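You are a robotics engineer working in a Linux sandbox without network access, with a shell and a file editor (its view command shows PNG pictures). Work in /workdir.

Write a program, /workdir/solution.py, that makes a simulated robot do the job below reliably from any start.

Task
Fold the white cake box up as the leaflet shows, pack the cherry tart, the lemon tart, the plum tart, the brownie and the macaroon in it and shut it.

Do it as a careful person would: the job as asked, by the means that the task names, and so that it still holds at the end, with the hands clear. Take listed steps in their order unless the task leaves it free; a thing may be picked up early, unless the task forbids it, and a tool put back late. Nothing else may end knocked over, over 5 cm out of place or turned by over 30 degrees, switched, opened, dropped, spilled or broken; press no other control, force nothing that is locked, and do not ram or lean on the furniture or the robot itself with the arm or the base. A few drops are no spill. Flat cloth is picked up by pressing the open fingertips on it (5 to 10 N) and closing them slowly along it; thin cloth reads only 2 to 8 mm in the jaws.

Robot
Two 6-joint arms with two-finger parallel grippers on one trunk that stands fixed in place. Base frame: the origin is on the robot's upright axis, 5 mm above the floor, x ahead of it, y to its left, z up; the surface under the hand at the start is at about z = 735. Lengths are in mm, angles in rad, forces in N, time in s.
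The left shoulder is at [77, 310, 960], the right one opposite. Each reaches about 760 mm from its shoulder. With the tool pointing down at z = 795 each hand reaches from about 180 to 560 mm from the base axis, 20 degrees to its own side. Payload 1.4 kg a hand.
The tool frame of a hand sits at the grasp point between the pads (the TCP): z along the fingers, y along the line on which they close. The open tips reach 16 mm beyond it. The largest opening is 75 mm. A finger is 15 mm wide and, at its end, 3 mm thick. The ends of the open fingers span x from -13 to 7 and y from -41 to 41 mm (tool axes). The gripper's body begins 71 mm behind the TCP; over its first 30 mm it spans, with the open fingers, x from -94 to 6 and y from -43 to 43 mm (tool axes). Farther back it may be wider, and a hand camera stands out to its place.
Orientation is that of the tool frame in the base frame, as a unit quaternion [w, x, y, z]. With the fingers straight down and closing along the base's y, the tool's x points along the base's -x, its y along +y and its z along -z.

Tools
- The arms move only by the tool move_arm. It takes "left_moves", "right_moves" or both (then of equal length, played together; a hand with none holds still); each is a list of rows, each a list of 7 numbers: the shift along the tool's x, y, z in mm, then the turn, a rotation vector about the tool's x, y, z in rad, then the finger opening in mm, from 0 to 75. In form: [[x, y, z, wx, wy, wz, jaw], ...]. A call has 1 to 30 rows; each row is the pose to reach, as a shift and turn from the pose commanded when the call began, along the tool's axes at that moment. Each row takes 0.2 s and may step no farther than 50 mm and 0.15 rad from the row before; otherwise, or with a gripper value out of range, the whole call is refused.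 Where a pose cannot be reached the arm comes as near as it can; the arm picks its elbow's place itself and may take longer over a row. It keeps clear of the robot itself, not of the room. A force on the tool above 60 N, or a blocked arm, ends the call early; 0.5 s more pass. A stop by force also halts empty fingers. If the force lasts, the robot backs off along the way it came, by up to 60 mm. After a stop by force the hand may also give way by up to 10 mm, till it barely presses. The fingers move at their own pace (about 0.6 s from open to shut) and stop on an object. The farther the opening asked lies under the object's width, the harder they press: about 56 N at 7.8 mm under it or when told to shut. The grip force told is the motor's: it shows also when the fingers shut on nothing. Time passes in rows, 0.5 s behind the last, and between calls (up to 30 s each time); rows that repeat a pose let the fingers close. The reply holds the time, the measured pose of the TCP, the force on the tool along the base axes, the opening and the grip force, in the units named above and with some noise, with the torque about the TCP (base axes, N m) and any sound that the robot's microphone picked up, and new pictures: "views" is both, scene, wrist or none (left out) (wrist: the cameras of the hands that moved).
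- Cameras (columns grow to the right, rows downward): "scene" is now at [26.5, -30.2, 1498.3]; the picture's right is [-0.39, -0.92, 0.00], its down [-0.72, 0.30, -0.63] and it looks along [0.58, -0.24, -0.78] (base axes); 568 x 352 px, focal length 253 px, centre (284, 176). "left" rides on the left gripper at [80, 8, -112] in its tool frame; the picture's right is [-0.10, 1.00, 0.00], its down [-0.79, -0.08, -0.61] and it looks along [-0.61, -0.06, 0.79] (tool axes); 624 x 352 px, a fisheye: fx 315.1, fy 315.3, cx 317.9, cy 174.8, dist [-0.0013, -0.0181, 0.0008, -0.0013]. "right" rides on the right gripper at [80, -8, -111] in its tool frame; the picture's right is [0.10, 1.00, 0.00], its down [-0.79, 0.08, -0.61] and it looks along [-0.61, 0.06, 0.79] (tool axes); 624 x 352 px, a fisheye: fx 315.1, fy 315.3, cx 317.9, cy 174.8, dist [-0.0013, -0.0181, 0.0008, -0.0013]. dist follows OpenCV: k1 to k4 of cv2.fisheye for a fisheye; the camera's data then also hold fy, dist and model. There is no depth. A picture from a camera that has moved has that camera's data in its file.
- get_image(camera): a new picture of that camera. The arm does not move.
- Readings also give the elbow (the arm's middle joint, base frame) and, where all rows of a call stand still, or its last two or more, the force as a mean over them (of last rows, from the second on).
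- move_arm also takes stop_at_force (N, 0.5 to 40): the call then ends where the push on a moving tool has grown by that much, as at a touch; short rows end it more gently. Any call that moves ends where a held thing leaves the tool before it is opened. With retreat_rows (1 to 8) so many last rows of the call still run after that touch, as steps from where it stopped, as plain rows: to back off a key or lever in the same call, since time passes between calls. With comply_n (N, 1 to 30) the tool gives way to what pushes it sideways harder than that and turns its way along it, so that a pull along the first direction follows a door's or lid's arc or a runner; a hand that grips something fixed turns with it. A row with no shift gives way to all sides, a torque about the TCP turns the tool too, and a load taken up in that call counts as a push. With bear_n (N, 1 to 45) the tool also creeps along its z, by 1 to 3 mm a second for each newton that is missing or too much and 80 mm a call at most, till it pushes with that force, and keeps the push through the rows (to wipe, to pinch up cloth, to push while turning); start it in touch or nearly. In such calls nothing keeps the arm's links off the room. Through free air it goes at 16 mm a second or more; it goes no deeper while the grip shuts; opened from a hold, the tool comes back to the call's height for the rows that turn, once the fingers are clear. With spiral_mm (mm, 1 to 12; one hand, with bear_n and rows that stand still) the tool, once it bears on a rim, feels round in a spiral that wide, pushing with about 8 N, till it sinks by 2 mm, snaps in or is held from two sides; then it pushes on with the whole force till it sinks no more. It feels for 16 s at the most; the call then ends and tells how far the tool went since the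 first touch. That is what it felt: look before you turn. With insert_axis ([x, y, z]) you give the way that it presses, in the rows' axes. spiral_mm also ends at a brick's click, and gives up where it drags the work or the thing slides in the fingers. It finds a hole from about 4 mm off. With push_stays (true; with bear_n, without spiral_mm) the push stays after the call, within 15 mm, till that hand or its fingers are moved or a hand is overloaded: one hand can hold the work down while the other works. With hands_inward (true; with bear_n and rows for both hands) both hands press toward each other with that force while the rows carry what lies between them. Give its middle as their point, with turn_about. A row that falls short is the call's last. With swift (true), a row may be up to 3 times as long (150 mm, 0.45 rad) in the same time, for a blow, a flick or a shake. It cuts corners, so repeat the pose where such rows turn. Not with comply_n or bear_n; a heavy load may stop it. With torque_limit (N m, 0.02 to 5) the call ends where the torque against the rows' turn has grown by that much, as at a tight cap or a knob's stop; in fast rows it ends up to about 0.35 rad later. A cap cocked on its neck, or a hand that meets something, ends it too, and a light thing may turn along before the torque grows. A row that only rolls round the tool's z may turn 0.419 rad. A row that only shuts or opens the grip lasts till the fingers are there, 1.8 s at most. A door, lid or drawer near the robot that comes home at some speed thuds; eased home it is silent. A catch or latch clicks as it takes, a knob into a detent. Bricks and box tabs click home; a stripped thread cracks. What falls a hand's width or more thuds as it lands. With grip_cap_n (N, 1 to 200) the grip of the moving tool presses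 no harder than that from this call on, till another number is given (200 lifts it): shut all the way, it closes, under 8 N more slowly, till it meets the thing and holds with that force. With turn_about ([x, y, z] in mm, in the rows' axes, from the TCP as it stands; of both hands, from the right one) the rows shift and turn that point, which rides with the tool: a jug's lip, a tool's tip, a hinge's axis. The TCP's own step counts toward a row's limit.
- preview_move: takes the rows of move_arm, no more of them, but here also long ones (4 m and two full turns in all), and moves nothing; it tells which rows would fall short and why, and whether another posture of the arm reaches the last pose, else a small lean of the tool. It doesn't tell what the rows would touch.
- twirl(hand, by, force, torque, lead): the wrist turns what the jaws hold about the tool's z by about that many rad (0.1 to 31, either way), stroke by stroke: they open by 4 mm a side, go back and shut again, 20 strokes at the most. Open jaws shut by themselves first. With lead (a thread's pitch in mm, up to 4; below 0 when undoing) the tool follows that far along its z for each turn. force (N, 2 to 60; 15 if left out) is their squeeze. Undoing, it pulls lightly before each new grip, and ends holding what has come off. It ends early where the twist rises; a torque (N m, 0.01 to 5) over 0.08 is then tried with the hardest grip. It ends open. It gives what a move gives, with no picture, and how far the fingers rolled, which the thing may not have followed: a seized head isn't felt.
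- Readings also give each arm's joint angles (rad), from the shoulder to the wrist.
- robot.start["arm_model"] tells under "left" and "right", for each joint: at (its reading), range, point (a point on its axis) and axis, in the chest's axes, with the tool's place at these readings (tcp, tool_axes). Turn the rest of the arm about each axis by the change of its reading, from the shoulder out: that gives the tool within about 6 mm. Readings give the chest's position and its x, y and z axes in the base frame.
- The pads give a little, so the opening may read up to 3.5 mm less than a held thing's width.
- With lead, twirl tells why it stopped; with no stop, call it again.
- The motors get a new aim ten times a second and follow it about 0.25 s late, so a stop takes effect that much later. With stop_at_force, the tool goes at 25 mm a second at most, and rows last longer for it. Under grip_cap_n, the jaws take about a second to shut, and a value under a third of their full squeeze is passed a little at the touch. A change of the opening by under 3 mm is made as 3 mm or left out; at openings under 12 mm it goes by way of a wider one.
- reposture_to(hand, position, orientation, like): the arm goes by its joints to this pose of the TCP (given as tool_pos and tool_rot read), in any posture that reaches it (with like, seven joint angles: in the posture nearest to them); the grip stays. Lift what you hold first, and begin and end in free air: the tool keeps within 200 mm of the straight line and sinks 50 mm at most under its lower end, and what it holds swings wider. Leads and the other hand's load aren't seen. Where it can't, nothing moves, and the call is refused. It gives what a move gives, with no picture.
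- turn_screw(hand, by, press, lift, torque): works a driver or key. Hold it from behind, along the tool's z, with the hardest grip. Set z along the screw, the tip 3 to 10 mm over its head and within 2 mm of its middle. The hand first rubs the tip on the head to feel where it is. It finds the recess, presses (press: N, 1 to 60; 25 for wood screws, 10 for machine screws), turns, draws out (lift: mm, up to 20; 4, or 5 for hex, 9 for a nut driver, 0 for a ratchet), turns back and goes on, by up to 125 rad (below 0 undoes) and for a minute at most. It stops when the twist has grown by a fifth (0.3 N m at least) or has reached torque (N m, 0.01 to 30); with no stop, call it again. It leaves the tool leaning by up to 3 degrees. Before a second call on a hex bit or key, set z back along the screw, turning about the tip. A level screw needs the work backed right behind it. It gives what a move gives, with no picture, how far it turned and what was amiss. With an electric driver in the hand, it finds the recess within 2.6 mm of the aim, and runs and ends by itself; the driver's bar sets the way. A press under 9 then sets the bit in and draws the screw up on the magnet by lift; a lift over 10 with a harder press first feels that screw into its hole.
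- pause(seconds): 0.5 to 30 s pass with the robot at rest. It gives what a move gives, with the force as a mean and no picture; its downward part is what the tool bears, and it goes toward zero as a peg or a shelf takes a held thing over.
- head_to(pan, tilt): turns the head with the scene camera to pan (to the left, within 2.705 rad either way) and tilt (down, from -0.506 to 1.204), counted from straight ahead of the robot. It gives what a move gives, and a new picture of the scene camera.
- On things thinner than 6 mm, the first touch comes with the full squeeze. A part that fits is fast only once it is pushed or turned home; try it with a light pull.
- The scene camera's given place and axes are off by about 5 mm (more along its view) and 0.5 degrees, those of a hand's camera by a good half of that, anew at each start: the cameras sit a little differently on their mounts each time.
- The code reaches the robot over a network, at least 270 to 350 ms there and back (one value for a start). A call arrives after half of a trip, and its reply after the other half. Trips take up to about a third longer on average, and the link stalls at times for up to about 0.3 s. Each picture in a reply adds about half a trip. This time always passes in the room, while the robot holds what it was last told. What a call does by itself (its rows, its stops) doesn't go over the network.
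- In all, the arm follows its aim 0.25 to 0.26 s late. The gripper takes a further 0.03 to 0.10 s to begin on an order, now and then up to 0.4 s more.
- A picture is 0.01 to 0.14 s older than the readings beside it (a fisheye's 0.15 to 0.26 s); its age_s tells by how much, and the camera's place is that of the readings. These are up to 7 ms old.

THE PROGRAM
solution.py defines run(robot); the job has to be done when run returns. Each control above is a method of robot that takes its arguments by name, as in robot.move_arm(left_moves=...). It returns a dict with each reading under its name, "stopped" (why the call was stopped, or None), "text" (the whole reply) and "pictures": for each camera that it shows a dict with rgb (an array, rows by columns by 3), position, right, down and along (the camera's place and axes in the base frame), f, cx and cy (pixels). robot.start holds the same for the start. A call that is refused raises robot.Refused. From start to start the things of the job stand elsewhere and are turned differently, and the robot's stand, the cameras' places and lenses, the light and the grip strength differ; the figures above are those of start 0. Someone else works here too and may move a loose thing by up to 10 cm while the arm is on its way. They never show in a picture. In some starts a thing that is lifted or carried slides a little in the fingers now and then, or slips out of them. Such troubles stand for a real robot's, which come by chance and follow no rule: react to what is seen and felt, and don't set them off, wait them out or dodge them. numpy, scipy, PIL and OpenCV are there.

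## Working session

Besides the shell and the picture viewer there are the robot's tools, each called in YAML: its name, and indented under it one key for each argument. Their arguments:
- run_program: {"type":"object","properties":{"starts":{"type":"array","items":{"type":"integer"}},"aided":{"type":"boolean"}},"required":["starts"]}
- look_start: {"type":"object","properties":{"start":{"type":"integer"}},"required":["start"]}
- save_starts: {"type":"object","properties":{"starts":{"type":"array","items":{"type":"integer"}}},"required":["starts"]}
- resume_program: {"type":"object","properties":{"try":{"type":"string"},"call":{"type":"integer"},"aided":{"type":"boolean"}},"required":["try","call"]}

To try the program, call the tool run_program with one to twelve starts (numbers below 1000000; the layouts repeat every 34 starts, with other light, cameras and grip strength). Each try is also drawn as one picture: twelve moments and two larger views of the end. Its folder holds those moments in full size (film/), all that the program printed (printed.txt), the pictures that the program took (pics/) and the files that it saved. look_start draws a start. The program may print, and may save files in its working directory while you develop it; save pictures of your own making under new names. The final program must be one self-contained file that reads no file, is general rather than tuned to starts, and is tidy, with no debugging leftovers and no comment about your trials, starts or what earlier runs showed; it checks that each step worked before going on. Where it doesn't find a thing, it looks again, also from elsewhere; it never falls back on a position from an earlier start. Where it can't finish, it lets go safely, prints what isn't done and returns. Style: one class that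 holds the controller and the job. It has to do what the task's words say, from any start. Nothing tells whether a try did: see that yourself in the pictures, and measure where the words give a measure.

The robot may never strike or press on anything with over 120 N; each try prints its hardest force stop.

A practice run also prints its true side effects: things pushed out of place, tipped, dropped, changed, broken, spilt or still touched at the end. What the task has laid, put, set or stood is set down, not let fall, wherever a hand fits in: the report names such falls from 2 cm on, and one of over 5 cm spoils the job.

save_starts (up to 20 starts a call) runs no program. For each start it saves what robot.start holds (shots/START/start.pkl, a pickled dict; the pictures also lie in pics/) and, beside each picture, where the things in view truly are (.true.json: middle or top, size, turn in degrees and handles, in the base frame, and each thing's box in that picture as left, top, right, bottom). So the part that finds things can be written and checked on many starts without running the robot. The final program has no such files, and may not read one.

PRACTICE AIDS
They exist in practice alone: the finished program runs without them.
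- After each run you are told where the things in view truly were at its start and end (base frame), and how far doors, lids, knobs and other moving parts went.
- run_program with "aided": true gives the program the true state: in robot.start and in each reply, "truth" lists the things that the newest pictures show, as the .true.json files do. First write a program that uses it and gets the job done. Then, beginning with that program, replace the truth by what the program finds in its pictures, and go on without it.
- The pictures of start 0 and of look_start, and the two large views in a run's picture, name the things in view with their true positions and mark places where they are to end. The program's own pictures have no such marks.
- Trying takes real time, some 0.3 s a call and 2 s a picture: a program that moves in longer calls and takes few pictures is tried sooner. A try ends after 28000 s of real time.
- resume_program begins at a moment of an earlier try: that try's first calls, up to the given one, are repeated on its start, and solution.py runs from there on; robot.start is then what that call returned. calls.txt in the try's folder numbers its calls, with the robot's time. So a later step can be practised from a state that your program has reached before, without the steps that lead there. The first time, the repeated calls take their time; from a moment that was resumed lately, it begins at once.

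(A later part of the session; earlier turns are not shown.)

```bash
cd /workdir; cat > /tmp/t2.py <<'E'
import sys; sys.path.insert(0,'/workdir/dev'); sys.path.insert(0,'/workdir')
import fake, solution as S, numpy as np
f=fake.Fake(3); s=fake.FDev(f); s.survey()
s.loosen(**S.LOCKED,bearR=(88,1),bearL=(88,1),wingR=(87,1),wingL=(87,1),flap=(55,1),back=(35,1)); pts=s.obstacles(box=False)
def why(h,w,other=None):
    q=s.solve(h,w.pose,leeway=1)
    if q is None: return 'far'
    both=np.array([q,s.sprung(h,q,w.push)]); m=np.minimum(both-S.SPAN[0],S.SPAN[1]-both).min(0); e=s.ease(h,w); c=s.clearance(h,w,pts,other or S.PARKED[S.OTHER[h]])
    if e<12: return f'j{m.argmin()}{m.min():+.2f}'
    return f'c{c:.0f}' if c<12 else '.'
for place in ([370,-175,177],[400,-175,165],[370,-150,169]):
  s.x[S.PLACE]=np.array(place)/[1,1,57.3]; print(place)
  for st in s.stances(['right'],[0],(-24,-12,0,12,22,32)):
    sw,lv=s.lid_ways(st); o=[why('right',w) for w in [*sw[::3],sw[-1],lv[-1]]]
    if o.count('.')>2: print(' ',S.short(st),*o)
  for st in s.stances(['left'],[0],(0,8,18,28)):
    o=[why('left',w) for w in [s.before(st,(12,24)),s.before(st,(25,130)),s.tucking(st,(-40,185)),s.tucking(st,(-15,46)),s.on_lid(st,39,70),s.on_lid(st,80,70)]]
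    if o.count('.')>2: print(' ',S.short(st),*o)
E
python3 /tmp/t2.py
```

```text
[370, -175, 177]
  r-1/0/-12 far j3-0.48 j3-0.30 j3-0.06 . . . j3-0.03
  r-1/0/0 far j3-0.19 j3-0.06 . . . . .
  r-1/0/12 j3-0.52 j3+0.05 . . . . . .
  r-1/0/22 j3-0.22 . . . . . . .
  r-1/0/32 j3+0.02 . . . . . c-3 .
  l+1/0/0 c10 . . . . .
  l+1/0/8 c10 . . . . .
  l+1/0/18 . . . . . .
  l+1/0/28 . . . . . .
[400, -175, 165]
  r-1/0/-24 far j3-0.39 j3-0.30 j3-0.12 . . . j3-0.11
  r-1/0/-12 j3-0.59 j3-0.15 j3-0.06 . . . . .
  r-1/0/0 j3-0.30 . . . . . . .
  r-1/0/12 j3-0.07 c7 . . . . . .
  r-1/0/22 c-28 c-6 c8 . . . c12 .
  r-1/0/32 c-37 c-15 c-1 . . . c-5 .
  l+1/0/18 c8 . . . . .
  l+1/0/28 c6 . . . . .
[370, -150, 169]
  r-1/0/-24 far j3-0.29 j3-0.22 j3-0.05 . . . j3-0.06
  r-1/0/-12 j3-0.46 j3-0.09 j3-0.01 . . . . .
  r-1/0/0 j3-0.25 . . . . . . .
  r-1/0/12 j3-0.05 c1 c11 . . . . .
  r-1/0/22 c-30 c-14 c-4 c8 . . c-6 .
  l+1/0/0 c8 . j3+0.24 . . .
  l+1/0/8 c8 . . . . .
  l+1/0/18 c6 . . . . .
  l+1/0/28 c5 . . . . .
```

```bash
cd /workdir; python3 - <<'E'
p='dev/p7_shut.py'; s=open(p).read()
s=s.replace('''        swing = [at(polar(*arc[0]) + [70, z], finger=-1) for z in (40, 0)] + [at(polar(*point), finger=-1) for point in arc]
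''','''        swing = [self.behind(stance._replace(pitch=stance.pitch + 14), polar(*arc[0]) + [45, z], finger=-1) for z in (25, 0)]
        swing += [at(polar(*point), finger=-1) for point in arc]
''')
s=s.replace("[0], (12, 0, 22)), room)","[0], (12, 0, 22, 28)), room)")
open(p,'w').write(s)
p='dev/p1_arm.py'; s=open(p).read()
s=s.replace('''        parts = apply(self.forward(hand, self.sprung(hand, q, way.push))[0], np.vstack(self.hand_parts(way.jaw)))
        return np.maximum(parts[:, 0] - 178, np.minimum(parts[:, 2] - self.chest[2] + 50, parts[:, 0] - 110)).min()''','''        x, y, z = (apply(self.forward(hand, self.sprung(hand, q, way.push))[0], np.vstack(self.hand_parts(way.jaw))) - self.chest).T
        return np.max([x - 178, np.minimum(z + 50, x - 110), np.abs(y) - 470], 0).min()''')
open(p,'w').write(s)
E
dev/mk.sh; sed -i 's/(161,177,193)/(169,177,185)/' dev/t_shut.py; python3 dev/t_shut.py 3 14; cat dev/p6_pack.py | sed -n '/def grasp/,$p' | head -130
```

```text
== 3
yaw 169
340  -14/ -5   -2/ -2   -4/ -4    3/  3   -1/ -1 # -4/ -4 # -4/ -4
370    2/  2   15/ 15   11/ 11   28/  8   11/  6 #  1/ -3 #-14/-14
400   27/ 21   32/ 17   34/  8   20/  7   31/  1 # 20/ -3 # 16/ -0
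430   33/-99   28/  9   34/  7   34/  5   30/ -3 # 30/ -3 # 30/ -2
460   34/-99   20/  7   34/  6   35/  0 # 36/ -3 # 38/ -3 # 41/ -3
yaw 177
340  -99/-99   -3/ -2    3/  3   21/ 16   11/  8 # 23/  7 # 14/ -2
370  -99/  0   22/ 22   19/ 18   34/ 10   32/  7 # 25/  2 # 24/ -2
400  -99/  0   33/ 19   34/ 12   32/  8 # 34/  3 # 35/ -2 # 38/ -2
430  -99/ -4   31/ 18   34/  8   36/  7 # 34/ -2 # 35/ -1 # 38/ -2
460  -99/-99   21/  9   35/  8   36/  1 # 34/ -2 # 35/ -2 # 37/ -2
yaw 185
340  -99/-99  -99/  7    7/  7   18/ 14   19/  9 # 34/  7 # 34/ -2
370  -99/-99  -99/ 10    5/ 25   33/ 17 # 34/  9 # 34/  4 # 35/ -2
400  -99/-99  -99/  3   -9/ 17   33/ 10 # 34/  7 # 23/ -1 # 35/ -2
430  -99/-99  -99/-99  -99/ 11   20/  9 # 34/  1 # 36/ -1 # 35/ -2
460  -99/-99  -99/-99  -99/ 11   -8/  4 # 35/ -2 # 36/ -2 # 35/ -2
== 14
yaw 169
340  -12/ -5   -1/ -1   -5/ -5    3/  3   -1/ -1 # -5/ -5 # -4/ -4
370    2/  2   15/ 15   11/ 11   26/ 11   11/  3 #  1/ -3 #-14/-14
400   27/ 19   30/  8   34/  8   20/  5   31/ -3 # 20/ -3 # 16/ -0
430   33/-99   26/  6   34/  7   34/  6   30/ -0 # 30/ -3 # 30/ -2
460 # 34/-99 # 36/ 14 # 26/  6 # 26/  7 # 30/  3 # 26/ -3 # 32/ -3
yaw 177
340  -99/-99   -3/ -2    2/  2   21/ 18   11/ 11 # 23/ 16 # 14/ 10
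370  -99/ -1   22/ 21   19/ 18   34/ 13   32/ 10 # 25/  4 # 24/ -0
400  -99/ -1   33/ 16   34/ 12   30/  7   34/ -2 # 35/ -2 # 38/ -2
430 #-99/ -5   29/  9   34/  8   36/  6   28/ -1 # 28/ -1 # 28/ -2
460 #-99/-99 # 20/  8 # 21/  7 # 24/  8 # 27/ -1 # 24/ -2 # 25/ -2
yaw 185
340  -99/-99  -99/  7    6/  6   18/ 14   17/ 13 # 34/ 12 # 34/ 12
370  -99/-99  -99/  9    4/ 25   33/ 23   34/ 17 # 34/ 15 # 35/  7
400 #-99/-99  -99/  1  -99/ 17   33/  9   28/  4 # 22/ -1 # 24/ -1
430 #-99/-99 #-99/-99 #-99/ 11 # 15/  6 # 15/ -2 # 16/ -1 # 18/ -2
460 #-99/-99 #-99/-99 #-99/  9 # -9/  6 #  3/ -1 #  1/ -2 #  3/ -2
    def grasps(hand, place, pitch, short, step):
        """Grasps at a place (x, y, z, yaw), a step apart in heading; those that point away from the shoulder first."""
        out = place[:3] - SHOULDER[hand]
        natural = np.degrees(np.arctan2(out[1], out[0]))
        turns = np.arange(-180, 180, step) + (place[3] - natural) % step
        return [Grasp(*place[:3], natural + turn, pitch, short) for turn in sorted(turns, key=abs) if abs(turn) < 110]

    def grasp_room(self, hand, grasp, jaw, points):
        """The room for a hand at a pastry, where little has to do."""
        ways = [self.gripping(grasp, height, jaw) for height in (0, 25, 55)]
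        return 3.5 * min(self.room(hand, ways, points), apply(ways[0].pose, np.vstack(BODY))[:, 2].min() - self.x[2])

    def berth(self, hand):
        """The next free place in the box: the corners, from the one farthest from the hand's shoulder, then the middle."""
        berths = apply(self.box(), np.insert(np.array(BERTHS, float), 2, CARD, 1))
        berths[:4] = berths[np.argsort(-np.linalg.norm(berths[:4] - SHOULDER[hand], axis=1))]
        return berths[cdist(berths[:, :2], self.contents()[:, :2]).min(1, initial=27).argmax()]

    def pack_stances(self, kind):
        """The hand, its grasp of a pastry where that lies, and its grasp where it sets it down in the box."""
        if kind not in self.loose:
            return AMPLE, None
        place, chosen = self.loose[kind], {}
        board = np.insert(GRID[self.board & (np.linalg.norm(GRID - place[:2], axis=2) > 60)][::5], 2, self.x[2] + BOARD, 1)
        points = np.vstack([self.scenery['standing'], self.box_points(), self.contents(), board,
                            *(self.pastry_points(*item) for item in self.loose.items() if item[0] != kind)])
        points = points[points[:, 2] > self.x[2] + 6]

        def room(option):
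            hand, (pitch, short) = option
            least, start = self.roomiest(self.grasps(hand, place, pitch, short, 90 if kind == 'brownie' else 15),
                                         lambda grasp: self.grasp_room(hand, grasp, PASTRIES[kind].width + 24, points))
            if least < 0:
                return least

            def end_room(end):
                own = self.grasp_room(hand, end, PASTRIES[kind].width + 12, points)
                return own if own < 0 else min(own, 3.5 * self.room(hand, self.carrying(start, end), points))

            own, end = self.roomiest(self.grasps(hand, np.r_[self.berth(hand), 0], min(pitch, 48), short, 15), end_room)
            chosen[option] = (hand, start, end)
            return min(least, own)

        hands = sorted(HANDS, key=lambda hand: np.linalg.norm(place[:3] - SHOULDER[hand]))
        least, option = self.roomiest(product(hands, [(pitch, 0) for pitch in (25, 35, 15, 44, 5, 52, 59)] + [(59, 6), (59, 11)]), room)
        return least, chosen.get(option)

    def take(self, kind):
        """Looks at a pastry from ever closer and grips it. Returns the hand and the grasps, as pack_stances does."""
        for height in (50, 30, 30, 30, 30):
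            room, choice = self.pack_stances(kind)
            if room < 0 or choice is None:
                raise Trouble(f'no hand gets at the {kind}')
            hand, start, _ = choice
            at = partial(self.gripping, start, jaw=PASTRIES[kind].width + 24)
            off = np.linalg.norm(gap(self.goal[hand].pose, at(30).pose) * [1, 1, 1, 40, 40, 40])
            if off < 12:
                self.move(**{hand: [at(30), at(0), at(0), at(0, jaw=0)]}, speed=80, hold=8, grip=2.5)
                if not -11 < self.reading[hand + '_gripper_width'] - PASTRIES[kind].width < 8:
                    raise Trouble(f'the jaws did not close on the {kind}')
                return choice
            self.calibrate(hand)
            self.park(OTHER[hand])
            ways = [at(height)] if off < 45 else self.route(hand, at(height).pose, at(height).jaw)
            self.find_near(hand, self.move(**{hand: ways}, hold=2, views='wrist'), kind, self.loose[kind])
        raise Trouble(f'the {kind} keeps moving')

    def set_down(self, hand, kind, grasp):
        at = partial(self.gripping, grasp)
        self.move(**{hand: [self.carrying(grasp, grasp)[0], at(10), at(-2)._replace(speed=25)]}, speed=80, hold=1)
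        jaw = PASTRIES[kind].width + 12
        return self.move(**{hand: [at(0, jaw)] * 6 + [at(40, jaw), at(52, 70)]}, speed=80, hold=2, views='wrist')

    def pack(self, kind, _):
        """Takes a pastry from wherever it lies now and sets it down in the box."""
        self.park(*HANDS)
        reply = self.call('get_image', camera='scene')
        self.see(reply)
        self.find_pastries(self.views(reply['pictures'])[0])
        if kind in self.loose:
            hand, start, end = self.take(kind)
            berth = apply(inverse(self.box()), end[:3])
            reply = self.move(**{hand: self.carrying(start, end)}, speed=110, hold=2, views='both')
            if self.reading[hand + '_gripper_width'] < 18:
                raise Trouble(f'the {kind} slipped out of the jaws')
            try:
                self.see(reply)
                if np.linalg.norm(apply(self.box(), berth) - end[:3]) > 25:
                    raise Trouble('the box has moved')
            except Trouble:
                self.move(**{hand: self.carrying(end, start)}, speed=110)
                self.set_down(hand, kind, start)
                raise
            end = Grasp(*apply(self.box(), berth), *end[3:])
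            self.find_near(hand, self.set_down(hand, kind, end), kind, np.array(end[:4]))
        if kind not in self.packed:
            raise Trouble(f'the {kind} is not to be seen')
```

```bash
cd /workdir; python3 - <<'E'
p='dev/p7_shut.py'; s=open(p).read()
s=s.replace('''    def shut_stances(self):
        points, chosen = self.obstacles(box=False), {}
''','''    def shut_stances(self):
        """Stances at the front and at the back of the box, for when the board is empty."""
        points, chosen = np.vstack([self.scenery['standing'], self.scenery['board'] - 20 * UP]), {}
''')
open(p,'w').write(s)
E
dev/mk.sh; cat dev/nt.sh; cat > dev/sm.sh <<'E'
#!/bin/bash
# sm.sh RUN : failures and stops of each start
for d in /workdir/runs/$1_start*; do echo "== ${d##*/}: slides $(grep -c 'SLIDE\|DRAG' $d/notes.txt)"; grep -E 'FAIL|EXC|END|!!' $d/notes.txt | grep -v 'held thing left' | sed 's/  */ /g' | cut -c1-${W:-170} | head -${N:-12}; cat $d/printed.txt | tail -1 | cut -c1-100; done
E
chmod +x dev/sm.sh
```

```text
#!/bin/bash
# compact notes: nt.sh RUN_START [from] [to]
r=${1%_*}; n=${1#*_}
sed -E 's/ ?ERR top [0-9\/]+ ERR inner [0-9\/]+//; s/ ?ERR box\[[^]]*\] -?[0-9.]+ t0//; s/  +/ /g; s/\[ /[/g' /workdir/runs/${r}_start$n/notes.txt | grep -vE '^ ?[0-9]+ see 0\.(7[2-9]|[89][0-9]) *$' | awk -v a=${2:-0} -v b=${3:-9999} '$1>=a && $1<=b' | cut -c1-${W:-170}
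```

run_program:
  starts: [19,23,29,30,31,32]
  aided: true

```text
start 19: the program ran to its end; ended at 927 s after 192 calls; force stops 0; side effects: none; picture: runs/086_start19/film.png
truly, at the start (base frame, mm): white cake box middle [480.0, -255.0, 745.0], turned 159.0 degrees; cherry tart middle [415.0, 105.0, 767.0], turned -130.0 degrees; white cake box inside top [479.0, -257.0, 747.0], turned 159.0 degrees; lemon tart middle [467.0, 166.0, 767.0], turned -93.0 degrees; plum tart middle [520.0, 226.0, 767.0], turned -56.0 degrees; brownie middle [495.0, 84.0, 768.0], turned -122.0 degrees; macaroon middle [554.0, 152.0, 768.0], turned -130.0 degrees; white cake box right front ear middle [410.0, -111.0, 745.0], turned to 0.0 degrees (shut 90.0, open 0.0); white cake box right side middle [371.0, -213.0, 745.0], turned to 0.0 degrees (shut 90.0, open 0.0); cooling board middle [496.0, 142.0, 750.0], turned -40.0 degrees; white cake box right back ear middle [332.0, -312.0, 745.0], turned to 0.0 degrees (shut 90.0, open 0.0); white cake box front wall middle [519.0, -155.0, 745.0], turned to -0.0 degrees (shut 90.0, open 0.0); white cake box wall top middle [528.0, -133.0, 745.0], turned to -0.0 degrees (shut 90.0, open 0.0); white cake box inner wall middle [536.0, -111.0, 745.0], turned to 0.0 degrees (shut 90.0, open 0.0); white cake box back wall middle [441.0, -355.0, 745.0], turned to -0.0 degrees (shut 90.0, open 0.0); white cake box right lid wing middle [303.0, -414.0, 745.0], turned to 0.0 degrees (shut 90.0, open 0.0)
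truly, at the end (base frame, mm): white cake box middle [444.0, -179.0, 745.0], turned 177.0 degrees; cherry tart middle [415.0, 106.0, 767.0], turned -130.0 degrees; white cake box inside top [444.0, -181.0, 747.0], turned 177.0 degrees; lemon tart middle [468.0, 166.0, 767.0], turned -93.0 degrees; plum tart middle [520.0, 227.0, 767.0], turned -56.0 degrees; brownie middle [495.0, 84.0, 768.0], turned -122.0 degrees; macaroon middle [554.0, 152.0, 768.0], turned -130.0 degrees; white cake box right lid wing middle [326.0, -386.0, 746.0], turned to 0.0 degrees (shut 90.0, open 0.0); white cake box lid flap middle [429.0, -486.0, 746.0], turned to 0.0 degrees (shut 90.0, open 0.0); white cake box lid middle [434.0, -388.0, 745.0], turned to 0.0 degrees (shut 90.0, open 0.0); white cake box right back ear middle [364.0, -260.0, 769.0], turned to 88.2 degrees (shut 90.0, open 0.0); white cake box back wall middle [439.0, -287.0, 745.0], turned to -0.0 degrees (shut 90.0, open 0.0); white cake box left lid wing middle [541.0, -396.0, 746.0], turned to 0.4 degrees (shut 90.0, open 0.0); white cake box right side middle [345.0, -175.0, 766.0], turned to 83.0 degrees (shut 90.0, open 0.0); white cake box left back ear middle [516.0, -266.0, 769.0], turned to 90.7 degrees (shut 90.0, open 0.0)
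truly, parts that move: white cake box right front ear turns from 90 (shut) to 0 (open) degrees: 0 at the start, -16.8 to 147 on the way, 81.6 at the end; white cake box right side turns from 90 (shut) to 0 (open) degrees: 0 at the start, 0 to 142 on the way, 83 at the end; white cake box right back ear turns from 90 (shut) to 0 (open) degrees: 0 at the start, -16.8 to 172 on the way, 88.2 at the end; white cake box front wall turns from 90 (shut) to 0 (open) degrees: -0 at the start, -0.2 to 90.5 on the way, 52.2 at the end; white cake box wall top turns from 90 (shut) to 0 (open) degrees: -0 at the start, -0.1 to 37.3 on the way, 13.8 at the end; white cake box inner wall turns from 90 (shut) to 0 (open) degrees: 0 at the start, 0 to 140.5 on the way, 84.3 at the end; white cake box back wall turns from 90 (shut) to 0 (open) degrees: -0 at the start, -1.4 to 2.3 on the way, -0 at the end; white cake box right lid wing turns from 90 (shut) to 0 (open) degrees: 0 at the start, 0 to 0 on the way, 0 at the end
Not done: roll the inner wall over and lock its tabs, fold the right wing in, fold the left wing in, fold the flap in, fold the back wall up, bring the box to where it can be shut, pack the cherry tart, pack the lemon tart, pack the plum tart, pack the brownie, pack the macaroon, shut the lid.

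start 23: the program ran to its end; ended at 852 s after 179 calls; force stops 1, the hardest at 60 N; side effects: none; picture: runs/086_start23/film.png
truly, at the start (base frame, mm): white cake box middle [480.0, -284.0, 743.0], turned 166.0 degrees; cherry tart middle [494.0, 191.0, 764.0], turned 84.0 degrees; white cake box inside top [480.0, -286.0, 744.0], turned 166.0 degrees; lemon tart middle [485.0, 111.0, 764.0], turned 121.0 degrees; plum tart middle [476.0, 32.0, 764.0], turned 158.0 degrees; brownie middle [416.0, 164.0, 765.0], turned 92.0 degrees; macaroon middle [406.0, 74.0, 766.0], turned 84.0 degrees; white cake box right front ear middle [394.0, -149.0, 743.0], turned to 0.0 degrees (shut 90.0, open 0.0); white cake box right side middle [367.0, -255.0, 743.0], turned to 0.0 degrees (shut 90.0, open 0.0); white cake box wall top middle [513.0, -157.0, 743.0], turned to -0.0 degrees (shut 90.0, open 0.0); white cake box inner wall middle [519.0, -134.0, 743.0], turned to 0.0 degrees (shut 90.0, open 0.0); white cake box front wall middle [507.0, -180.0, 743.0], turned to -0.0 degrees (shut 90.0, open 0.0); cooling board middle [448.0, 115.0, 747.0], turned 174.0 degrees; white cake box right back ear middle [340.0, -358.0, 743.0], turned to 0.0 degrees (shut 90.0, open 0.0); white cake box back wall middle [453.0, -388.0, 743.0], turned to -0.0 degrees (shut 90.0, open 0.0); white cake box left front ear middle [621.0, -208.0, 743.0], turned to 0.0 degrees (shut 90.0, open 0.0)
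truly, at the end (base frame, mm): white cake box middle [437.0, -283.0, 743.0], turned 161.0 degrees; cherry tart middle [494.0, 191.0, 764.0], turned 84.0 degrees; white cake box inside top [437.0, -284.0, 744.0], turned 161.0 degrees; lemon tart middle [485.0, 111.0, 764.0], turned 121.0 degrees; plum tart middle [476.0, 32.0, 764.0], turned 158.0 degrees; brownie middle [416.0, 164.0, 765.0], turned 92.0 degrees; macaroon middle [406.0, 74.0, 766.0], turned 84.0 degrees; white cake box right lid wing middle [265.0, -447.0, 743.0], turned to 0.0 degrees (shut 90.0, open 0.0); white cake box lid middle [368.0, -480.0, 743.0], turned to -0.0 degrees (shut 90.0, open 0.0); white cake box lid flap middle [335.0, -572.0, 743.0], turned to 0.9 degrees (shut 90.0, open 0.0); white cake box right back ear middle [336.0, -336.0, 768.0], turned to 86.4 degrees (shut 90.0, open 0.0); white cake box back wall middle [402.0, -384.0, 743.0], turned to 0.0 degrees (shut 90.0, open 0.0); white cake box right side middle [342.0, -249.0, 763.0], turned to 77.9 degrees (shut 90.0, open 0.0); white cake box left lid wing middle [468.0, -518.0, 743.0], turned to 0.9 degrees (shut 90.0, open 0.0); white cake box left back ear middle [481.0, -387.0, 766.0], turned to 88.9 degrees (shut 90.0, open 0.0); white cake box left side middle [531.0, -316.0, 763.0], turned to 82.7 degrees (shut 90.0, open 0.0)
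truly, parts that move: white cake box right front ear turns from 90 (shut) to 0 (open) degrees: 0 at the start, -12.8 to 149.5 on the way, 80.7 at the end; white cake box right side turns from 90 (shut) to 0 (open) degrees: 0 at the start, 0 to 140.4 on the way, 77.9 at the end; white cake box wall top turns from 90 (shut) to 0 (open) degrees: -0 at the start, -0.1 to 40 on the way, 20.1 at the end; white cake box inner wall turns from 90 (shut) to 0 (open) degrees: 0 at the start, 0 to 134.5 on the way, 74.8 at the end; white cake box front wall turns from 90 (shut) to 0 (open) degrees: -0 at the start, -0.1 to 95.5 on the way, 49.5 at the end; white cake box right back ear turns from 90 (shut) to 0 (open) degrees: 0 at the start, -12.8 to 164.2 on the way, 86.4 at the end; white cake box back wall turns from 90 (shut) to 0 (open) degrees: -0 at the start, -0.2 to 0.6 on the way, 0 at the end; white cake box left front ear turns from 90 (shut) to 0 (open) degrees: 0 at the start, -16.8 to 150.6 on the way, 81 at the end
Not done: roll the inner wall over and lock its tabs, fold the right wing in, fold the left wing in, fold the flap in, fold the back wall up, bring the box to where it can be shut, pack the cherry tart, pack the lemon tart, pack the plum tart, pack the brownie, pack the macaroon, shut the lid.

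start 29: the program ran to its end; ended at 358 s after 88 calls; force stops 0; side effects: none; picture: runs/086_start29/film.png
truly, at the start (base frame, mm): white cake box middle [478.0, -219.0, 743.0], turned 169.0 degrees; cherry tart middle [523.0, 82.0, 765.0], turned -128.0 degrees; white cake box inside top [478.0, -220.0, 745.0], turned 169.0 degrees; lemon tart middle [573.0, 145.0, 765.0], turned -91.0 degrees; plum tart middle [623.0, 207.0, 765.0], turned -54.0 degrees; brownie middle [604.0, 63.0, 766.0], turned -120.0 degrees; macaroon middle [660.0, 134.0, 766.0], turned -128.0 degrees; white cake box right front ear middle [383.0, -90.0, 743.0], turned to 0.0 degrees (shut 90.0, open 0.0); white cake box right side middle [363.0, -197.0, 743.0], turned to 0.0 degrees (shut 90.0, open 0.0); white cake box right back ear middle [344.0, -302.0, 743.0], turned to 0.0 degrees (shut 90.0, open 0.0); white cake box front wall middle [498.0, -113.0, 743.0], turned to -0.0 degrees (shut 90.0, open 0.0); white cake box wall top middle [502.0, -90.0, 743.0], turned to -0.0 degrees (shut 90.0, open 0.0); white cake box inner wall middle [507.0, -67.0, 743.0], turned to 0.0 degrees (shut 90.0, open 0.0); white cake box back wall middle [458.0, -324.0, 743.0], turned to -0.0 degrees (shut 90.0, open 0.0); white cake box right lid wing middle [333.0, -407.0, 743.0], turned to 0.0 degrees (shut 90.0, open 0.0); white cake box left front ear middle [613.0, -133.0, 743.0], turned to 0.0 degrees (shut 90.0, open 0.0)
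truly, at the end (base frame, mm): white cake box middle [490.0, -227.0, 743.0], turned 169.0 degrees; cherry tart middle [523.0, 82.0, 765.0], turned -128.0 degrees; white cake box inside top [490.0, -229.0, 745.0], turned 169.0 degrees; lemon tart middle [573.0, 145.0, 765.0], turned -91.0 degrees; plum tart middle [623.0, 207.0, 765.0], turned -54.0 degrees; brownie middle [604.0, 63.0, 766.0], turned -120.0 degrees; macaroon middle [660.0, 134.0, 766.0], turned -128.0 degrees; white cake box right lid wing middle [344.0, -415.0, 743.0], turned to 0.0 degrees (shut 90.0, open 0.0); white cake box right back ear middle [371.0, -313.0, 763.0], turned to -2.0 degrees (shut 90.0, open 0.0); white cake box lid flap middle [431.0, -529.0, 743.0], turned to 0.0 degrees (shut 90.0, open 0.0); white cake box lid middle [450.0, -433.0, 743.0], turned to -0.2 degrees (shut 90.0, open 0.0); white cake box back wall middle [469.0, -333.0, 743.0], turned to 0.1 degrees (shut 90.0, open 0.0); white cake box right side middle [392.0, -208.0, 764.0], turned to 81.9 degrees (shut 90.0, open 0.0); white cake box left lid wing middle [555.0, -456.0, 743.0], turned to 0.0 degrees (shut 90.0, open 0.0); white cake box left back ear middle [584.0, -354.0, 744.0], turned to 0.2 degrees (shut 90.0, open 0.0)
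truly, parts that move: white cake box right front ear turns from 90 (shut) to 0 (open) degrees: 0 at the start, -16.3 to 1 on the way, -2 at the end; white cake box right side turns from 90 (shut) to 0 (open) degrees: 0 at the start, 0 to 141.8 on the way, 81.9 at the end; white cake box right back ear turns from 90 (shut) to 0 (open) degrees: 0 at the start, -16.3 to 0.9 on the way, -2 at the end; white cake box front wall turns from 90 (shut) to 0 (open) degrees: -0 at the start, -0 to 0.3 on the way, 0.3 at the end; white cake box wall top turns from 90 (shut) to 0 (open) degrees: -0 at the start, -0 to -0 on the way, -0 at the end; white cake box inner wall turns from 90 (shut) to 0 (open) degrees: 0 at the start, 0 to 0 on the way, -0 at the end; white cake box back wall turns from 90 (shut) to 0 (open) degrees: -0 at the start, -0 to 0.2 on the way, 0.1 at the end; white cake box right lid wing turns from 90 (shut) to 0 (open) degrees: 0 at the start, 0 to 0 on the way, 0 at the end
Not done: fold the other side up, fold the right back ear in, fold the left back ear in, fold the right front ear in, fold the left front ear in, crease the top of the front wall, fold the front wall up, roll the inner wall over and lock its tabs, fold the right wing in, fold the left wing in, fold the flap in, fold the back wall up, bring the box to where it can be shut, pack the cherry tart, pack the lemon tart, pack the plum tart, pack the brownie, pack the macaroon, shut the lid.

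start 30: the program ran to its end; ended at 830 s after 180 calls; force stops 2, the hardest at 81 N; side effects: none; picture: runs/086_start30/film.png
truly, at the start (base frame, mm): white cake box middle [485.0, -19.0, 738.0], turned -168.0 degrees; cherry tart middle [411.0, 355.0, 759.0], turned 155.0 degrees; white cake box inside top [486.0, -21.0, 740.0], turned -168.0 degrees; lemon tart middle [483.0, 320.0, 759.0], turned -168.0 degrees; plum tart middle [555.0, 286.0, 759.0], turned -131.0 degrees; brownie middle [411.0, 272.0, 761.0], turned 163.0 degrees; macaroon middle [492.0, 233.0, 761.0], turned 155.0 degrees; white cake box right front ear middle [349.0, 64.0, 738.0], turned to 0.0 degrees (shut 90.0, open 0.0); white cake box right side middle [370.0, -42.0, 738.0], turned to 0.0 degrees (shut 90.0, open 0.0); white cake box right back ear middle [392.0, -147.0, 738.0], turned to 0.0 degrees (shut 90.0, open 0.0); white cake box front wall middle [464.0, 86.0, 738.0], turned to -0.0 degrees (shut 90.0, open 0.0); white cake box wall top middle [459.0, 110.0, 738.0], turned to -0.0 degrees (shut 90.0, open 0.0); white cake box inner wall middle [454.0, 133.0, 738.0], turned to 0.0 degrees (shut 90.0, open 0.0); cooling board middle [468.0, 287.0, 743.0], turned -115.0 degrees; white cake box back wall middle [507.0, -124.0, 738.0], turned to -0.0 degrees (shut 90.0, open 0.0); white cake box right lid wing middle [422.0, -248.0, 738.0], turned to 0.0 degrees (shut 90.0, open 0.0)
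truly, at the end (base frame, mm): white cake box middle [399.0, -64.0, 738.0], turned -166.0 degrees; cherry tart middle [411.0, 355.0, 759.0], turned 155.0 degrees; white cake box inside top [399.0, -65.0, 740.0], turned -166.0 degrees; lemon tart middle [483.0, 320.0, 759.0], turned -168.0 degrees; plum tart middle [555.0, 286.0, 759.0], turned -131.0 degrees; brownie middle [411.0, 272.0, 761.0], turned 163.0 degrees; macaroon middle [492.0, 233.0, 761.0], turned 155.0 degrees; white cake box right lid wing middle [346.0, -296.0, 738.0], turned to 0.1 degrees (shut 90.0, open 0.0); white cake box lid flap middle [474.0, -361.0, 738.0], turned to 0.4 degrees (shut 90.0, open 0.0); white cake box lid middle [450.0, -267.0, 738.0], turned to 0.0 degrees (shut 90.0, open 0.0); cooling board middle [468.0, 287.0, 743.0], turned -115.0 degrees; white cake box right back ear middle [345.0, -164.0, 762.0], turned to 87.9 degrees (shut 90.0, open 0.0); white cake box back wall middle [425.0, -168.0, 738.0], turned to -0.1 degrees (shut 90.0, open 0.0)
truly, parts that move: white cake box right front ear turns from 90 (shut) to 0 (open) degrees: 0 at the start, -19.3 to 150.2 on the way, 81.8 at the end; white cake box right side turns from 90 (shut) to 0 (open) degrees: 0 at the start, 0 to 145.1 on the way, 80 at the end; white cake box right back ear turns from 90 (shut) to 0 (open) degrees: 0 at the start, -19.6 to 172 on the way, 87.9 at the end; white cake box front wall turns from 90 (shut) to 0 (open) degrees: -0 at the start, -0.1 to 92.1 on the way, 53.2 at the end; white cake box wall top turns from 90 (shut) to 0 (open) degrees: -0 at the start, -0 to 60.1 on the way, 30.4 at the end; white cake box inner wall turns from 90 (shut) to 0 (open) degrees: 0 at the start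, 0 to 131.1 on the way, 78.1 at the end; white cake box back wall turns from 90 (shut) to 0 (open) degrees: -0 at the start, -1.3 to 3 on the way, -0.1 at the end; white cake box right lid wing turns from 90 (shut) to 0 (open) degrees: 0 at the start, 0 to 0.1 on the way, 0.1 at the end
Not done: roll the inner wall over and lock its tabs, fold the right wing in, fold the left wing in, fold the flap in, fold the back wall up, bring the box to where it can be shut, pack the cherry tart, pack the lemon tart, pack the plum tart, pack the brownie, pack the macaroon, shut the lid.

start 31: the program ran to its end; ended at 21 s after 4 calls; force stops 0; side effects: none; picture: runs/086_start31/film.png
truly, at the start (base frame, mm): white cake box middle [410.0, -6.0, 733.0], turned -164.0 degrees; cherry tart middle [317.0, 404.0, 754.0], turned 107.0 degrees; white cake box inside top [411.0, -7.0, 734.0], turned -164.0 degrees; lemon tart middle [339.0, 327.0, 754.0], turned 144.0 degrees; plum tart middle [361.0, 250.0, 754.0], turned -179.0 degrees; brownie middle [255.0, 349.0, 755.0], turned 115.0 degrees; macaroon middle [280.0, 262.0, 756.0], turned 107.0 degrees; white cake box right front ear middle [268.0, 67.0, 733.0], turned to 0.0 degrees (shut 90.0, open 0.0); white cake box right side middle [297.0, -38.0, 733.0], turned to 0.0 degrees (shut 90.0, open 0.0); white cake box front wall middle [381.0, 97.0, 733.0], turned to -0.0 degrees (shut 90.0, open 0.0); white cake box wall top middle [374.0, 120.0, 733.0], turned to -0.0 degrees (shut 90.0, open 0.0); white cake box inner wall middle [368.0, 143.0, 733.0], turned to 0.0 degrees (shut 90.0, open 0.0); white cake box right back ear middle [327.0, -140.0, 733.0], turned to 0.0 degrees (shut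 90.0, open 0.0); cooling board middle [304.0, 316.0, 737.0], turned -163.0 degrees; white cake box back wall middle [440.0, -109.0, 733.0], turned to -0.0 degrees (shut 90.0, open 0.0); white cake box left front ear middle [493.0, 131.0, 733.0], turned to 0.0 degrees (shut 90.0, open 0.0)
truly, at the end (base frame, mm): white cake box middle [410.0, -6.0, 733.0], turned -164.0 degrees; cherry tart middle [317.0, 404.0, 754.0], turned 107.0 degrees; white cake box inside top [411.0, -7.0, 734.0], turned -164.0 degrees; lemon tart middle [339.0, 327.0, 754.0], turned 144.0 degrees; plum tart middle [361.0, 250.0, 754.0], turned -179.0 degrees; brownie middle [255.0, 349.0, 755.0], turned 115.0 degrees; macaroon middle [280.0, 262.0, 756.0], turned 107.0 degrees; cooling board middle [304.0, 316.0, 737.0], turned -163.0 degrees; white cake box right lid wing middle [365.0, -239.0, 733.0], turned to 0.0 degrees (shut 90.0, open 0.0); white cake box lid flap middle [494.0, -301.0, 733.0], turned to 0.0 degrees (shut 90.0, open 0.0); white cake box inner wall middle [368.0, 143.0, 733.0], turned to 0.0 degrees (shut 90.0, open 0.0)
truly, parts that move: white cake box right front ear turns from 90 (shut) to 0 (open) degrees: 0 at the start, 0 to 0 on the way, 0 at the end; white cake box right side turns from 90 (shut) to 0 (open) degrees: 0 at the start, 0 to 0 on the way, 0 at the end; white cake box front wall turns from 90 (shut) to 0 (open) degrees: -0 at the start, -0 to -0 on the way, -0 at the end; white cake box wall top turns from 90 (shut) to 0 (open) degrees: -0 at the start, -0 to -0 on the way, -0 at the end; white cake box inner wall turns from 90 (shut) to 0 (open) degrees: 0 at the start, 0 to 0 on the way, 0 at the end; white cake box right back ear turns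 from 90 (shut) to 0 (open) degrees: 0 at the start, 0 to 0 on the way, 0 at the end; white cake box back wall turns from 90 (shut) to 0 (open) degrees: -0 at the start, -0 to -0 on the way, -0 at the end; white cake box left front ear turns from 90 (shut) to 0 (open) degrees: 0 at the start, 0 to 0 on the way, 0 at the end
Nothing is done: the box does not look as it should.

start 32: the program ran to its end; ended at 886 s after 174 calls; force stops 0; side effects: none; picture: runs/086_start32/film.png
truly, at the start (base frame, mm): white cake box middle [437.0, -156.0, 745.0], turned -154.0 degrees; cherry tart middle [516.0, 118.0, 767.0], turned 8.0 degrees; white cake box inside top [438.0, -157.0, 747.0], turned -154.0 degrees; lemon tart middle [436.0, 108.0, 767.0], turned 45.0 degrees; plum tart middle [357.0, 97.0, 767.0], turned 82.0 degrees; brownie middle [471.0, 187.0, 768.0], turned 16.0 degrees; macaroon middle [381.0, 176.0, 768.0], turned 8.0 degrees; cooling board middle [431.0, 144.0, 750.0], turned 98.0 degrees; white cake box right front ear middle [284.0, -110.0, 745.0], turned to 0.0 degrees (shut 90.0, open 0.0); white cake box inner wall middle [368.0, -17.0, 745.0], turned to 0.0 degrees (shut 90.0, open 0.0); white cake box wall top middle [379.0, -38.0, 745.0], turned to -0.0 degrees (shut 90.0, open 0.0); white cake box front wall middle [389.0, -59.0, 745.0], turned to -0.0 degrees (shut 90.0, open 0.0); white cake box right side middle [332.0, -208.0, 745.0], turned to 0.0 degrees (shut 90.0, open 0.0); white cake box left front ear middle [493.0, -6.0, 745.0], turned to 0.0 degrees (shut 90.0, open 0.0); white cake box right back ear middle [380.0, -303.0, 745.0], turned to 0.0 degrees (shut 90.0, open 0.0); white cake box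 left side middle [542.0, -103.0, 745.0], turned to 0.0 degrees (shut 90.0, open 0.0)
truly, at the end (base frame, mm): white cake box middle [470.0, -224.0, 745.0], turned 179.0 degrees; cherry tart middle [516.0, 118.0, 767.0], turned 8.0 degrees; white cake box inside top [470.0, -226.0, 747.0], turned 179.0 degrees; lemon tart middle [436.0, 108.0, 767.0], turned 45.0 degrees; plum tart middle [357.0, 97.0, 767.0], turned 82.0 degrees; brownie middle [471.0, 187.0, 768.0], turned 16.0 degrees; macaroon middle [381.0, 176.0, 768.0], turned 8.0 degrees; white cake box right lid wing middle [358.0, -434.0, 745.0], turned to 0.0 degrees (shut 90.0, open 0.0); white cake box right back ear middle [392.0, -307.0, 769.0], turned to 88.1 degrees (shut 90.0, open 0.0); white cake box lid flap middle [464.0, -531.0, 745.0], turned to 0.0 degrees (shut 90.0, open 0.0); white cake box lid middle [466.0, -433.0, 745.0], turned to 0.0 degrees (shut 90.0, open 0.0); white cake box back wall middle [468.0, -331.0, 745.0], turned to -0.0 degrees (shut 90.0, open 0.0); white cake box right side middle [370.0, -222.0, 766.0], turned to 81.9 degrees (shut 90.0, open 0.0); white cake box left back ear middle [546.0, -309.0, 770.0], turned to 88.6 degrees (shut 90.0, open 0.0); white cake box left lid wing middle [574.0, -438.0, 745.0], turned to 0.2 degrees (shut 90.0, open 0.0); white cake box right front ear middle [397.0, -135.0, 769.0], turned to 80.2 degrees (shut 90.0, open 0.0)
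truly, parts that move: white cake box right front ear turns from 90 (shut) to 0 (open) degrees: 0 at the start, -11.1 to 148.1 on the way, 80.2 at the end; white cake box inner wall turns from 90 (shut) to 0 (open) degrees: 0 at the start, 0 to 129.8 on the way, 74.1 at the end; white cake box wall top turns from 90 (shut) to 0 (open) degrees: -0 at the start, -0 to 59.2 on the way, 22.1 at the end; white cake box front wall turns from 90 (shut) to 0 (open) degrees: -0 at the start, -0.1 to 90.7 on the way, 46.2 at the end; white cake box right side turns from 90 (shut) to 0 (open) degrees: 0 at the start, 0 to 139.6 on the way, 81.9 at the end; white cake box left front ear turns from 90 (shut) to 0 (open) degrees: 0 at the start, -14.7 to 148.1 on the way, 78.9 at the end; white cake box right back ear turns from 90 (shut) to 0 (open) degrees: 0 at the start, -11.1 to 172 on the way, 88.1 at the end; white cake box left side turns from 90 (shut) to 0 (open) degrees: 0 at the start, 0 to 143.3 on the way, 79.2 at the end
Not done: roll the inner wall over and lock its tabs, fold the right wing in, fold the left wing in, fold the flap in, fold the back wall up, bring the box to where it can be shut, pack the cherry tart, pack the lemon tart, pack the plum tart, pack the brownie, pack the macaroon, shut the lid.
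```

```bash
cd /workdir; dev/sm.sh 086
```

```text
== 086_start19: slides 3
 37 FAIL a flap springs back too far ['<lambda>:1886', 'fold_flap:1163']
146 FAIL the box does not look as it should ['double_wall:1351', 'squeeze_home:1335', 'see:1988', 'see:876']
158 FAIL the box does not look as it should ['double_wall:1350', 'roll_down:1295', 'see:1988', 'see:876']
168 FAIL the box does not look as it should ['double_wall:1350', 'roll_down:1295', 'see:1988', 'see:876']
190 FAIL the box does not look as it should ['double_wall:1351', 'squeeze_home:1335', 'see:1988', 'see:876']
192 END t 926 cpu 142
Not done: roll the inner wall over and lock its tabs, fold the right wing in, fold the left wing in,
== 086_start23: slides 4
 39 !! stopped in row 17 (right hand): the force on the tool passed its limit at 6 bend
 39 FAIL a move ended early (stopped in row 17 (right hand): the force on the tool passed its limit at 60 N (the readin ['<lambda>:1886', 'fold_flap:1158', 'bend:1992', '
128 FAIL the jaws did not close on the wall ['make_room:1996', 'make_room:1563', 'slide:1998', 'slide:1482']
143 FAIL the inner wall jams on the ears ['double_wall:1350', 'roll_down:1311']
178 FAIL the box does not look as it should ['double_wall:1350', 'roll_down:1292', 'bend:1992', 'bend:1125', 'hover:1033', 'see:1988', 'see:876']
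179 END t 852 cpu 121
Not done: roll the inner wall over and lock its tabs, fold the right wing in, fold the left wing in,
== 086_start29: slides 1
 36 FAIL a flap springs back too far ['<lambda>:1886', 'fold_flap:1163']
 51 FAIL a flap springs back too far ['<lambda>:1886', 'fold_flap:1163']
 72 FAIL a flap springs back too far ['<lambda>:1886', 'fold_flap:1163']
 86 FAIL a flap springs back too far ['<lambda>:1886', 'fold_flap:1163']
 88 END t 357 cpu 18
Not done: fold the other side up, fold the right back ear in, fold the left back ear in, fold the ri
== 086_start30: slides 1
 81 !! stopped in row 26 (right hand): the arm was blocked (hand on something outs bend
 81 FAIL a move ended early (stopped in row 26 (right hand): the arm was blocked (hand on something outside); the comma ['fold_flap:1158', 'bend:1992', 'bend:1141', 'move
108 !! stopped in row 19 (left hand): the force on the tool passed its limit at 81 roll_down
108 FAIL a move ended early (stopped in row 19 (left hand): the force on the tool passed its limit at 81 N (the reading ['double_wall:1350', 'roll_down:1305', 'move:465']
123 !! stopped in row 4 (left hand): the force on the tool passed its limit at 63 roll_down
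123 FAIL a move ended early (stopped in row 4 (left hand): the force on the tool passed its limit at 63 N (the readings ['double_wall:1350', 'roll_down:1308', 'move:465']
153 FAIL the box does not look as it should ['double_wall:1351', 'squeeze_home:1335', 'see:1988', 'see:876']
177 FAIL the tabs did not click home ['double_wall:1353']
180 END t 830 cpu 73
Not done: roll the inner wall over and lock its tabs, fold the right wing in, fold the left wing in,
== 086_start31: slides 0
 4 END t 21 cpu 3
Nothing is done: the box does not look as it should.
== 086_start32: slides 2
110 FAIL the inner wall jams on the ears ['double_wall:1350', 'roll_down:1311']
134 FAIL the inner wall jams on the ears ['double_wall:1350', 'roll_down:1311']
154 FAIL the box does not look as it should ['double_wall:1351', 'squeeze_home:1335', 'see:1988', 'see:876']
170 FAIL the inner wall jams on the ears ['double_wall:1350', 'roll_down:1311']
174 END t 886 cpu 112
Not done: roll the inner wall over and lock its tabs, fold the right wing in, fold the left wing in,
```

```bash
cd /workdir; cat > dev/tr.py <<'E'
"""tr.py RUN 'STEP regex' names... : true/believed angles at each look of a step, all starts of a run"""
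import sys,glob,pickle,re; sys.path.insert(0,'/workdir/dev'); import lib as S
for d in sorted(glob.glob('/workdir/runs/'+sys.argv[1].replace('_','_start')+'*')):
    heads=[(int(l.split()[0]),l) for l in open(d+'/notes.txt') if re.match(r' *\d+ [A-Z]{3,} ',l) and 'FAIL' not in l]
    L=None
    for (a,l),(b,_) in zip(heads,heads[1:]):
        if not re.search(sys.argv[2],l): continue
        L=L or {e['n']:(r,e) for k,r,e in pickle.load(open(d+'/log.pkl','rb')) if e}; out=[]
        for n in range(a+1,b+1):
            r,e=L[n]; T={S.TN.get(t['name'].replace('white cake box ','')):t.get('now') for t in r.get('truth',[])}
            tag=e['tag'].split('/')[-1]; t='/'.join(f'{T[k]:.0f}' if k in T else '-' for k in sys.argv[3:])
            if 'see' in e and e['see'][2]: out.append(f"{n}:{t}("+'/'.join(f"{L[n+1][1]['pre']['x'][S.CREASE[k]]:.0f}" for k in sys.argv[3:])+')')
            elif tag=='bend' and 'grip_cap_n' in e['args']: h='left' if 'left_moves' in e['args'] else 'right'; out.append(f"[{t} g{r[h+'_grasp_force']:.0f}]")
        print(d[-2:],re.sub(r'.* (\S+) room.*\n',r'\1',l),*out[:18])
E
python3 dev/tr.py 086 'CREASE THE|FRONT WALL UP' front top inner; python3 dev/tr.py 068 'CREASE THE' front top inner
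```

```text
19 r+1/0/12 [0/1/0 g0] 105:0/1/0(0/-0/0) [-0/7/42 g20] 109:0/1/16(0/13/0) [-0/4/71 g11] 111:0/1/33(0/29/0) [-0/7/94 g0] 113:0/0/39(0/36/0) [0/11/136 g0] [0/11/136 g1] 116:0/1/75(0/70/0)
19 r+1/0/0 [35/6/94 g17] 119:9/1/75(8/71/0) [49/4/88 g20] 121:18/1/75(16/71/0) [68/2/75 g11] 123:30/2/76(29/71/0)
23 r+1/0/0 [-0/5/55 g18] 102:0/3/24(0/24/0) [-0/5/85 g6] 104:0/3/41(0/38/0) [0/12/134 g0] [0/12/134 g0] 107:0/3/74(0/70/0)
23 r+1/0/0 [38/8/94 g20] 109:11/2/74(10/70/0) [55/5/79 g9] 111:20/3/74(19/70/0) [74/3/74 g9] 113:26/3/75(20/71/0) [82/3/74 g8] 115:30/3/75(22/71/0) [82/2/75 g9] [82/2/75 g10] 118:36/2/75(35/71/0)
30 l+1/0/12 [-0/8/49 g14] 73:0/2/21(0/18/0) [-0/6/78 g5] 75:0/2/38(0/35/0) [0/12/130 g0] [0/12/130 g0] 78:0/2/72(-0/67/0)
30 r+1/0/12 [14/3/85 g1] 87:10/-/73(42/69/0) 89:10/2/73(8/69/0)
30 r+1/0/12 [56/5/78 g10] 93:23/2/73(21/69/0) [76/2/73 g8] [76/2/73 g8] 96:31/2/73(24/69/0) [88/2/73 g0] [88/2/73 g0] 99:45/2/73(28/69/0)
32 r+1/0/0 [-0/13/42 g10] 85:0/5/17(-0/17/-0) [-0/15/64 g3] 87:0/5/31(-0/31/-0) [0/18/89 g0] 89:0/4/38(-0/37/-0) [0/15/130 g0] [0/15/130 g0] 92:0/6/72(-0/71/-0)
32 r+1/0/0 [35/12/90 g9] 94:14/6/73(14/71/-0) [57/9/75 g7] 96:27/6/73(28/71/-0)
25 r+1/0/12 [-0/37/16 g11] 73:0/14/1(-0/13/-0) [-0/50/16 g10] 75:0/22/2(-0/21/-0) [-0/62/15 g8] 77:0/29/3(-0/30/-0) [-0/87/14 g0] 79:0/40/4(-0/41/-0) [0/130/10 g0] [0/130/10 g0] 82:0/71/4(-0/74/-0)
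26 r+1/0/0 [-0/38/15 g10] 77:-0/14/1(0/14/0) [-0/52/16 g10] 79:-0/22/2(0/23/0) [-0/66/15 g9] 81:-0/27/3(0/30/0) [-0/84/15 g0] 83:0/38/4(0/41/0) [-0/118/10 g0] [-0/118/10 g0] 86:0/65/4(0/67/0)
28 r+1/0/12 [-0/38/15 g12] 102:0/14/0(0/14/0) [-0/54/15 g11] 104:0/24/1(0/24/0) [-0/69/14 g9] 106:0/30/2(0/30/0) [-0/85/14 g0] 108:0/41/3(0/43/0) [0/122/10 g0] [0/123/10 g0] 111:0/67/3(0/69/0)
```

```bash
cd /workdir; python3 dev/tr.py 086 'SIDE UP' sideR sideL | sed -E 's/\([-0-9\/]*\)//g' | cut -c1-230; python3 - <<'E'
import pickle,sys,numpy as np; sys.path.insert(0,'/workdir/dev'); import lib as S
for run,a,b in(('086_start29',20,52),('086_start23',36,39),('086_start30',79,81)):
  for k,r,e in pickle.load(open(f'/workdir/runs/{run}/log.pkl','rb')):
    if e and a<=e['n']<=b and r and e['tag'].split('/')[-1] in('bend','balance'):
        h='left' if 'left_moves' in e['args'] else 'right'
        print(run[-2:],e['n'],e['tag'].split('/')[-1],h[0],r[h+'_gripper_width'],r[h+'_ft_force'],r[h+'_moment'],e['args'].get('grip_cap_n',''),(r['stopped'] or '')[:16],len(e['args'][h+'_moves']))
E
```

```text
19 r+1/0/0) [58/0 g14] 14:26/0 [85/0 g8] 16:42/0 [139/0 g9] [139/0 g7] 19:77/0 [142/0 g12] [142/0 g11] 22:83/0
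19 r-1/25/12) [83/0 g0] 26:83/0 [83/0 g0] 31:83/0 [82/0 g0] 37:82/0 39:82/0
19 r-1/0/12) [82/0 g0] 46:82/0 [82/0 g0] 49:82/0 [82/41 g7] 52:82/23 [82/80 g8] 55:82/32 [82/138 g10] [82/139 g8] 58:82/77 [82/141 g10] [82/142 g8] 61:82/82
23 r+1/25/22) [0/0 g0] 14:0/0 [0/0 g0] 18:0/0 [54/0 g12] 22:24/0 [86/0 g9] 24:42/0 [138/0 g12] [140/0 g8] 27:78/0
23 r+1/0/0) [77/24 g0] 46:77/24
23 r-1/0/0) [77/84 g9] 49:77/32 [77/136 g13] [77/139 g8] 52:77/77 [77/142 g11] [77/142 g9] 55:77/83
29 r-1/0/0) [52/0 g8] 16:25/0 [89/0 g1] 18:44/0 [141/0 g7] [140/0 g7] 21:78/0 [142/0 g7] [142/0 g7] 24:82/0
29 r+1/25/-12) [82/0 g0] 28:82/0 [82/0 g0] 31:82/0 [82/0 g0] 36:82/0 39:82/0
29 r+1/50/-12) [82/0 g0] 45:82/0 [82/1 g0] 48:82/1 [82/1 g0] 51:82/1 55:82/1
29 r+1/50/-12) [82/1 g0] 64:82/1 [82/0 g0] 67:82/0 [82/0 g0] 72:82/0 75:82/0
29 r+1/50/-12) [82/0 g0] 79:82/0 [82/0 g0] 82:82/0 [82/1 g0] 86:82/1
30 l-1/50/22) [56/0 g14] 12:26/0 [87/0 g8] 14:43/0 [139/0 g8] [145/0 g6] 17:80/0
30 l+1/-50/22) [80/24 g0] 29:80/24 [79/72 g6] 31:79/39 [79/139 g6] [79/144 g6] 34:79/78
32 r-1/-25/12) [0/0 g0] 12:0/- [3/0 g0] 17:3/- [52/- g7] 21:26/- [95/0 g0] 23:46/- [138/0 g6] [138/0 g7] 26:77/- [140/0 g6] [140/0 g6] 29:82/-
32 r+1/0/0) [81/24 g0] 41:81/24 [81/87 g4] 43:81/44 [81/140 g7] [81/143 g7] 46:81/79
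29 20 bend r 13.7 [-3.5, 1.1, 25.1] [0.1, 0.27, -0.03] 13.0  6
29 22 bend r 14.3 [-0.8, 0.5, 25.4] [0.08, 0.33, 0.04] 13.0  30
29 23 bend r 14.3 [1.7, 1.0, 24.6] [0.07, 0.4, -0.02] 13.0  7
29 26 bend r 74.4 [-2.6, 1.0, 25.7] [-0.09, -0.06, -0.15]   10
29 27 bend r 41.0 [3.3, 0.8, 23.1] [0.09, 0.08, 0.06] 22.049999972055833  17
29 29 bend r 74.5 [-0.1, -0.1, 25.2] [-0.01, 0.32, -0.05]   9
29 30 bend r 39.6 [4.5, 0.8, 23.2] [0.09, 0.11, 0.04] 24.569999966583666  18
29 32 bend r 74.4 [-9.6, 1.1, 26.0] [-0.11, -0.75, -0.14]   10
29 33 balance r 75.0 [1.8, 0.8, 25.5] [0.08, 1.02, 0.14]   2
29 34 balance r 74.4 [-4.6, 0.2, 27.4] [-0.04, -0.53, -0.27]   2
29 35 bend r 36.9 [5.3, 1.8, 22.5] [0.06, 0.05, 0.01] 27.08999996204852  19
29 41 bend r 74.4 [-8.0, 1.3, 25.9] [-0.05, -0.57, -0.21]   10
29 42 balance r 75.0 [2.0, -0.7, 25.7] [0.14, 1.01, 0.15]   2
29 43 balance r 74.5 [-7.0, 1.4, 27.1] [-0.06, -0.45, -0.25]   2
29 44 bend r 37.6 [4.8, -0.1, 25.0] [0.0, 0.18, 0.05] 22.049999882783307  17
29 46 bend r 74.2 [-2.8, -0.7, 25.9] [-0.05, -0.15, -0.08]   9
29 47 bend r 38.0 [4.0, 0.6, 24.1] [0.03, 0.13, 0.05] 24.569999796932024  17
29 49 bend r 74.6 [-1.9, 0.8, 25.5] [-0.09, -0.02, -0.12]   10
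29 50 bend r 40.0 [3.9, 0.4, 23.9] [0.01, 0.1, 0.09] 27.089999701665597  18
23 36 balance r 75.0 [-4.4, -0.3, 28.5] [0.22, 0.82, 0.06]   2
23 37 balance r 75.0 [-2.0, -0.2, 28.4] [0.23, 0.86, 0.02]   2
23 38 balance r 73.8 [-6.1, 0.3, 28.0] [0.08, -1.08, -0.26]   2
23 39 bend r 46.9 [-1.5, -1.3, 5.6] [0.04, 0.02, 0.05] 22.04999964822116 stopped in row 1 17
30 81 bend r 45.2 [-4.5, -3.8, 3.7] [0.09, 0.01, -0.02] 22.049997661033576 stopped in row 2 26
```

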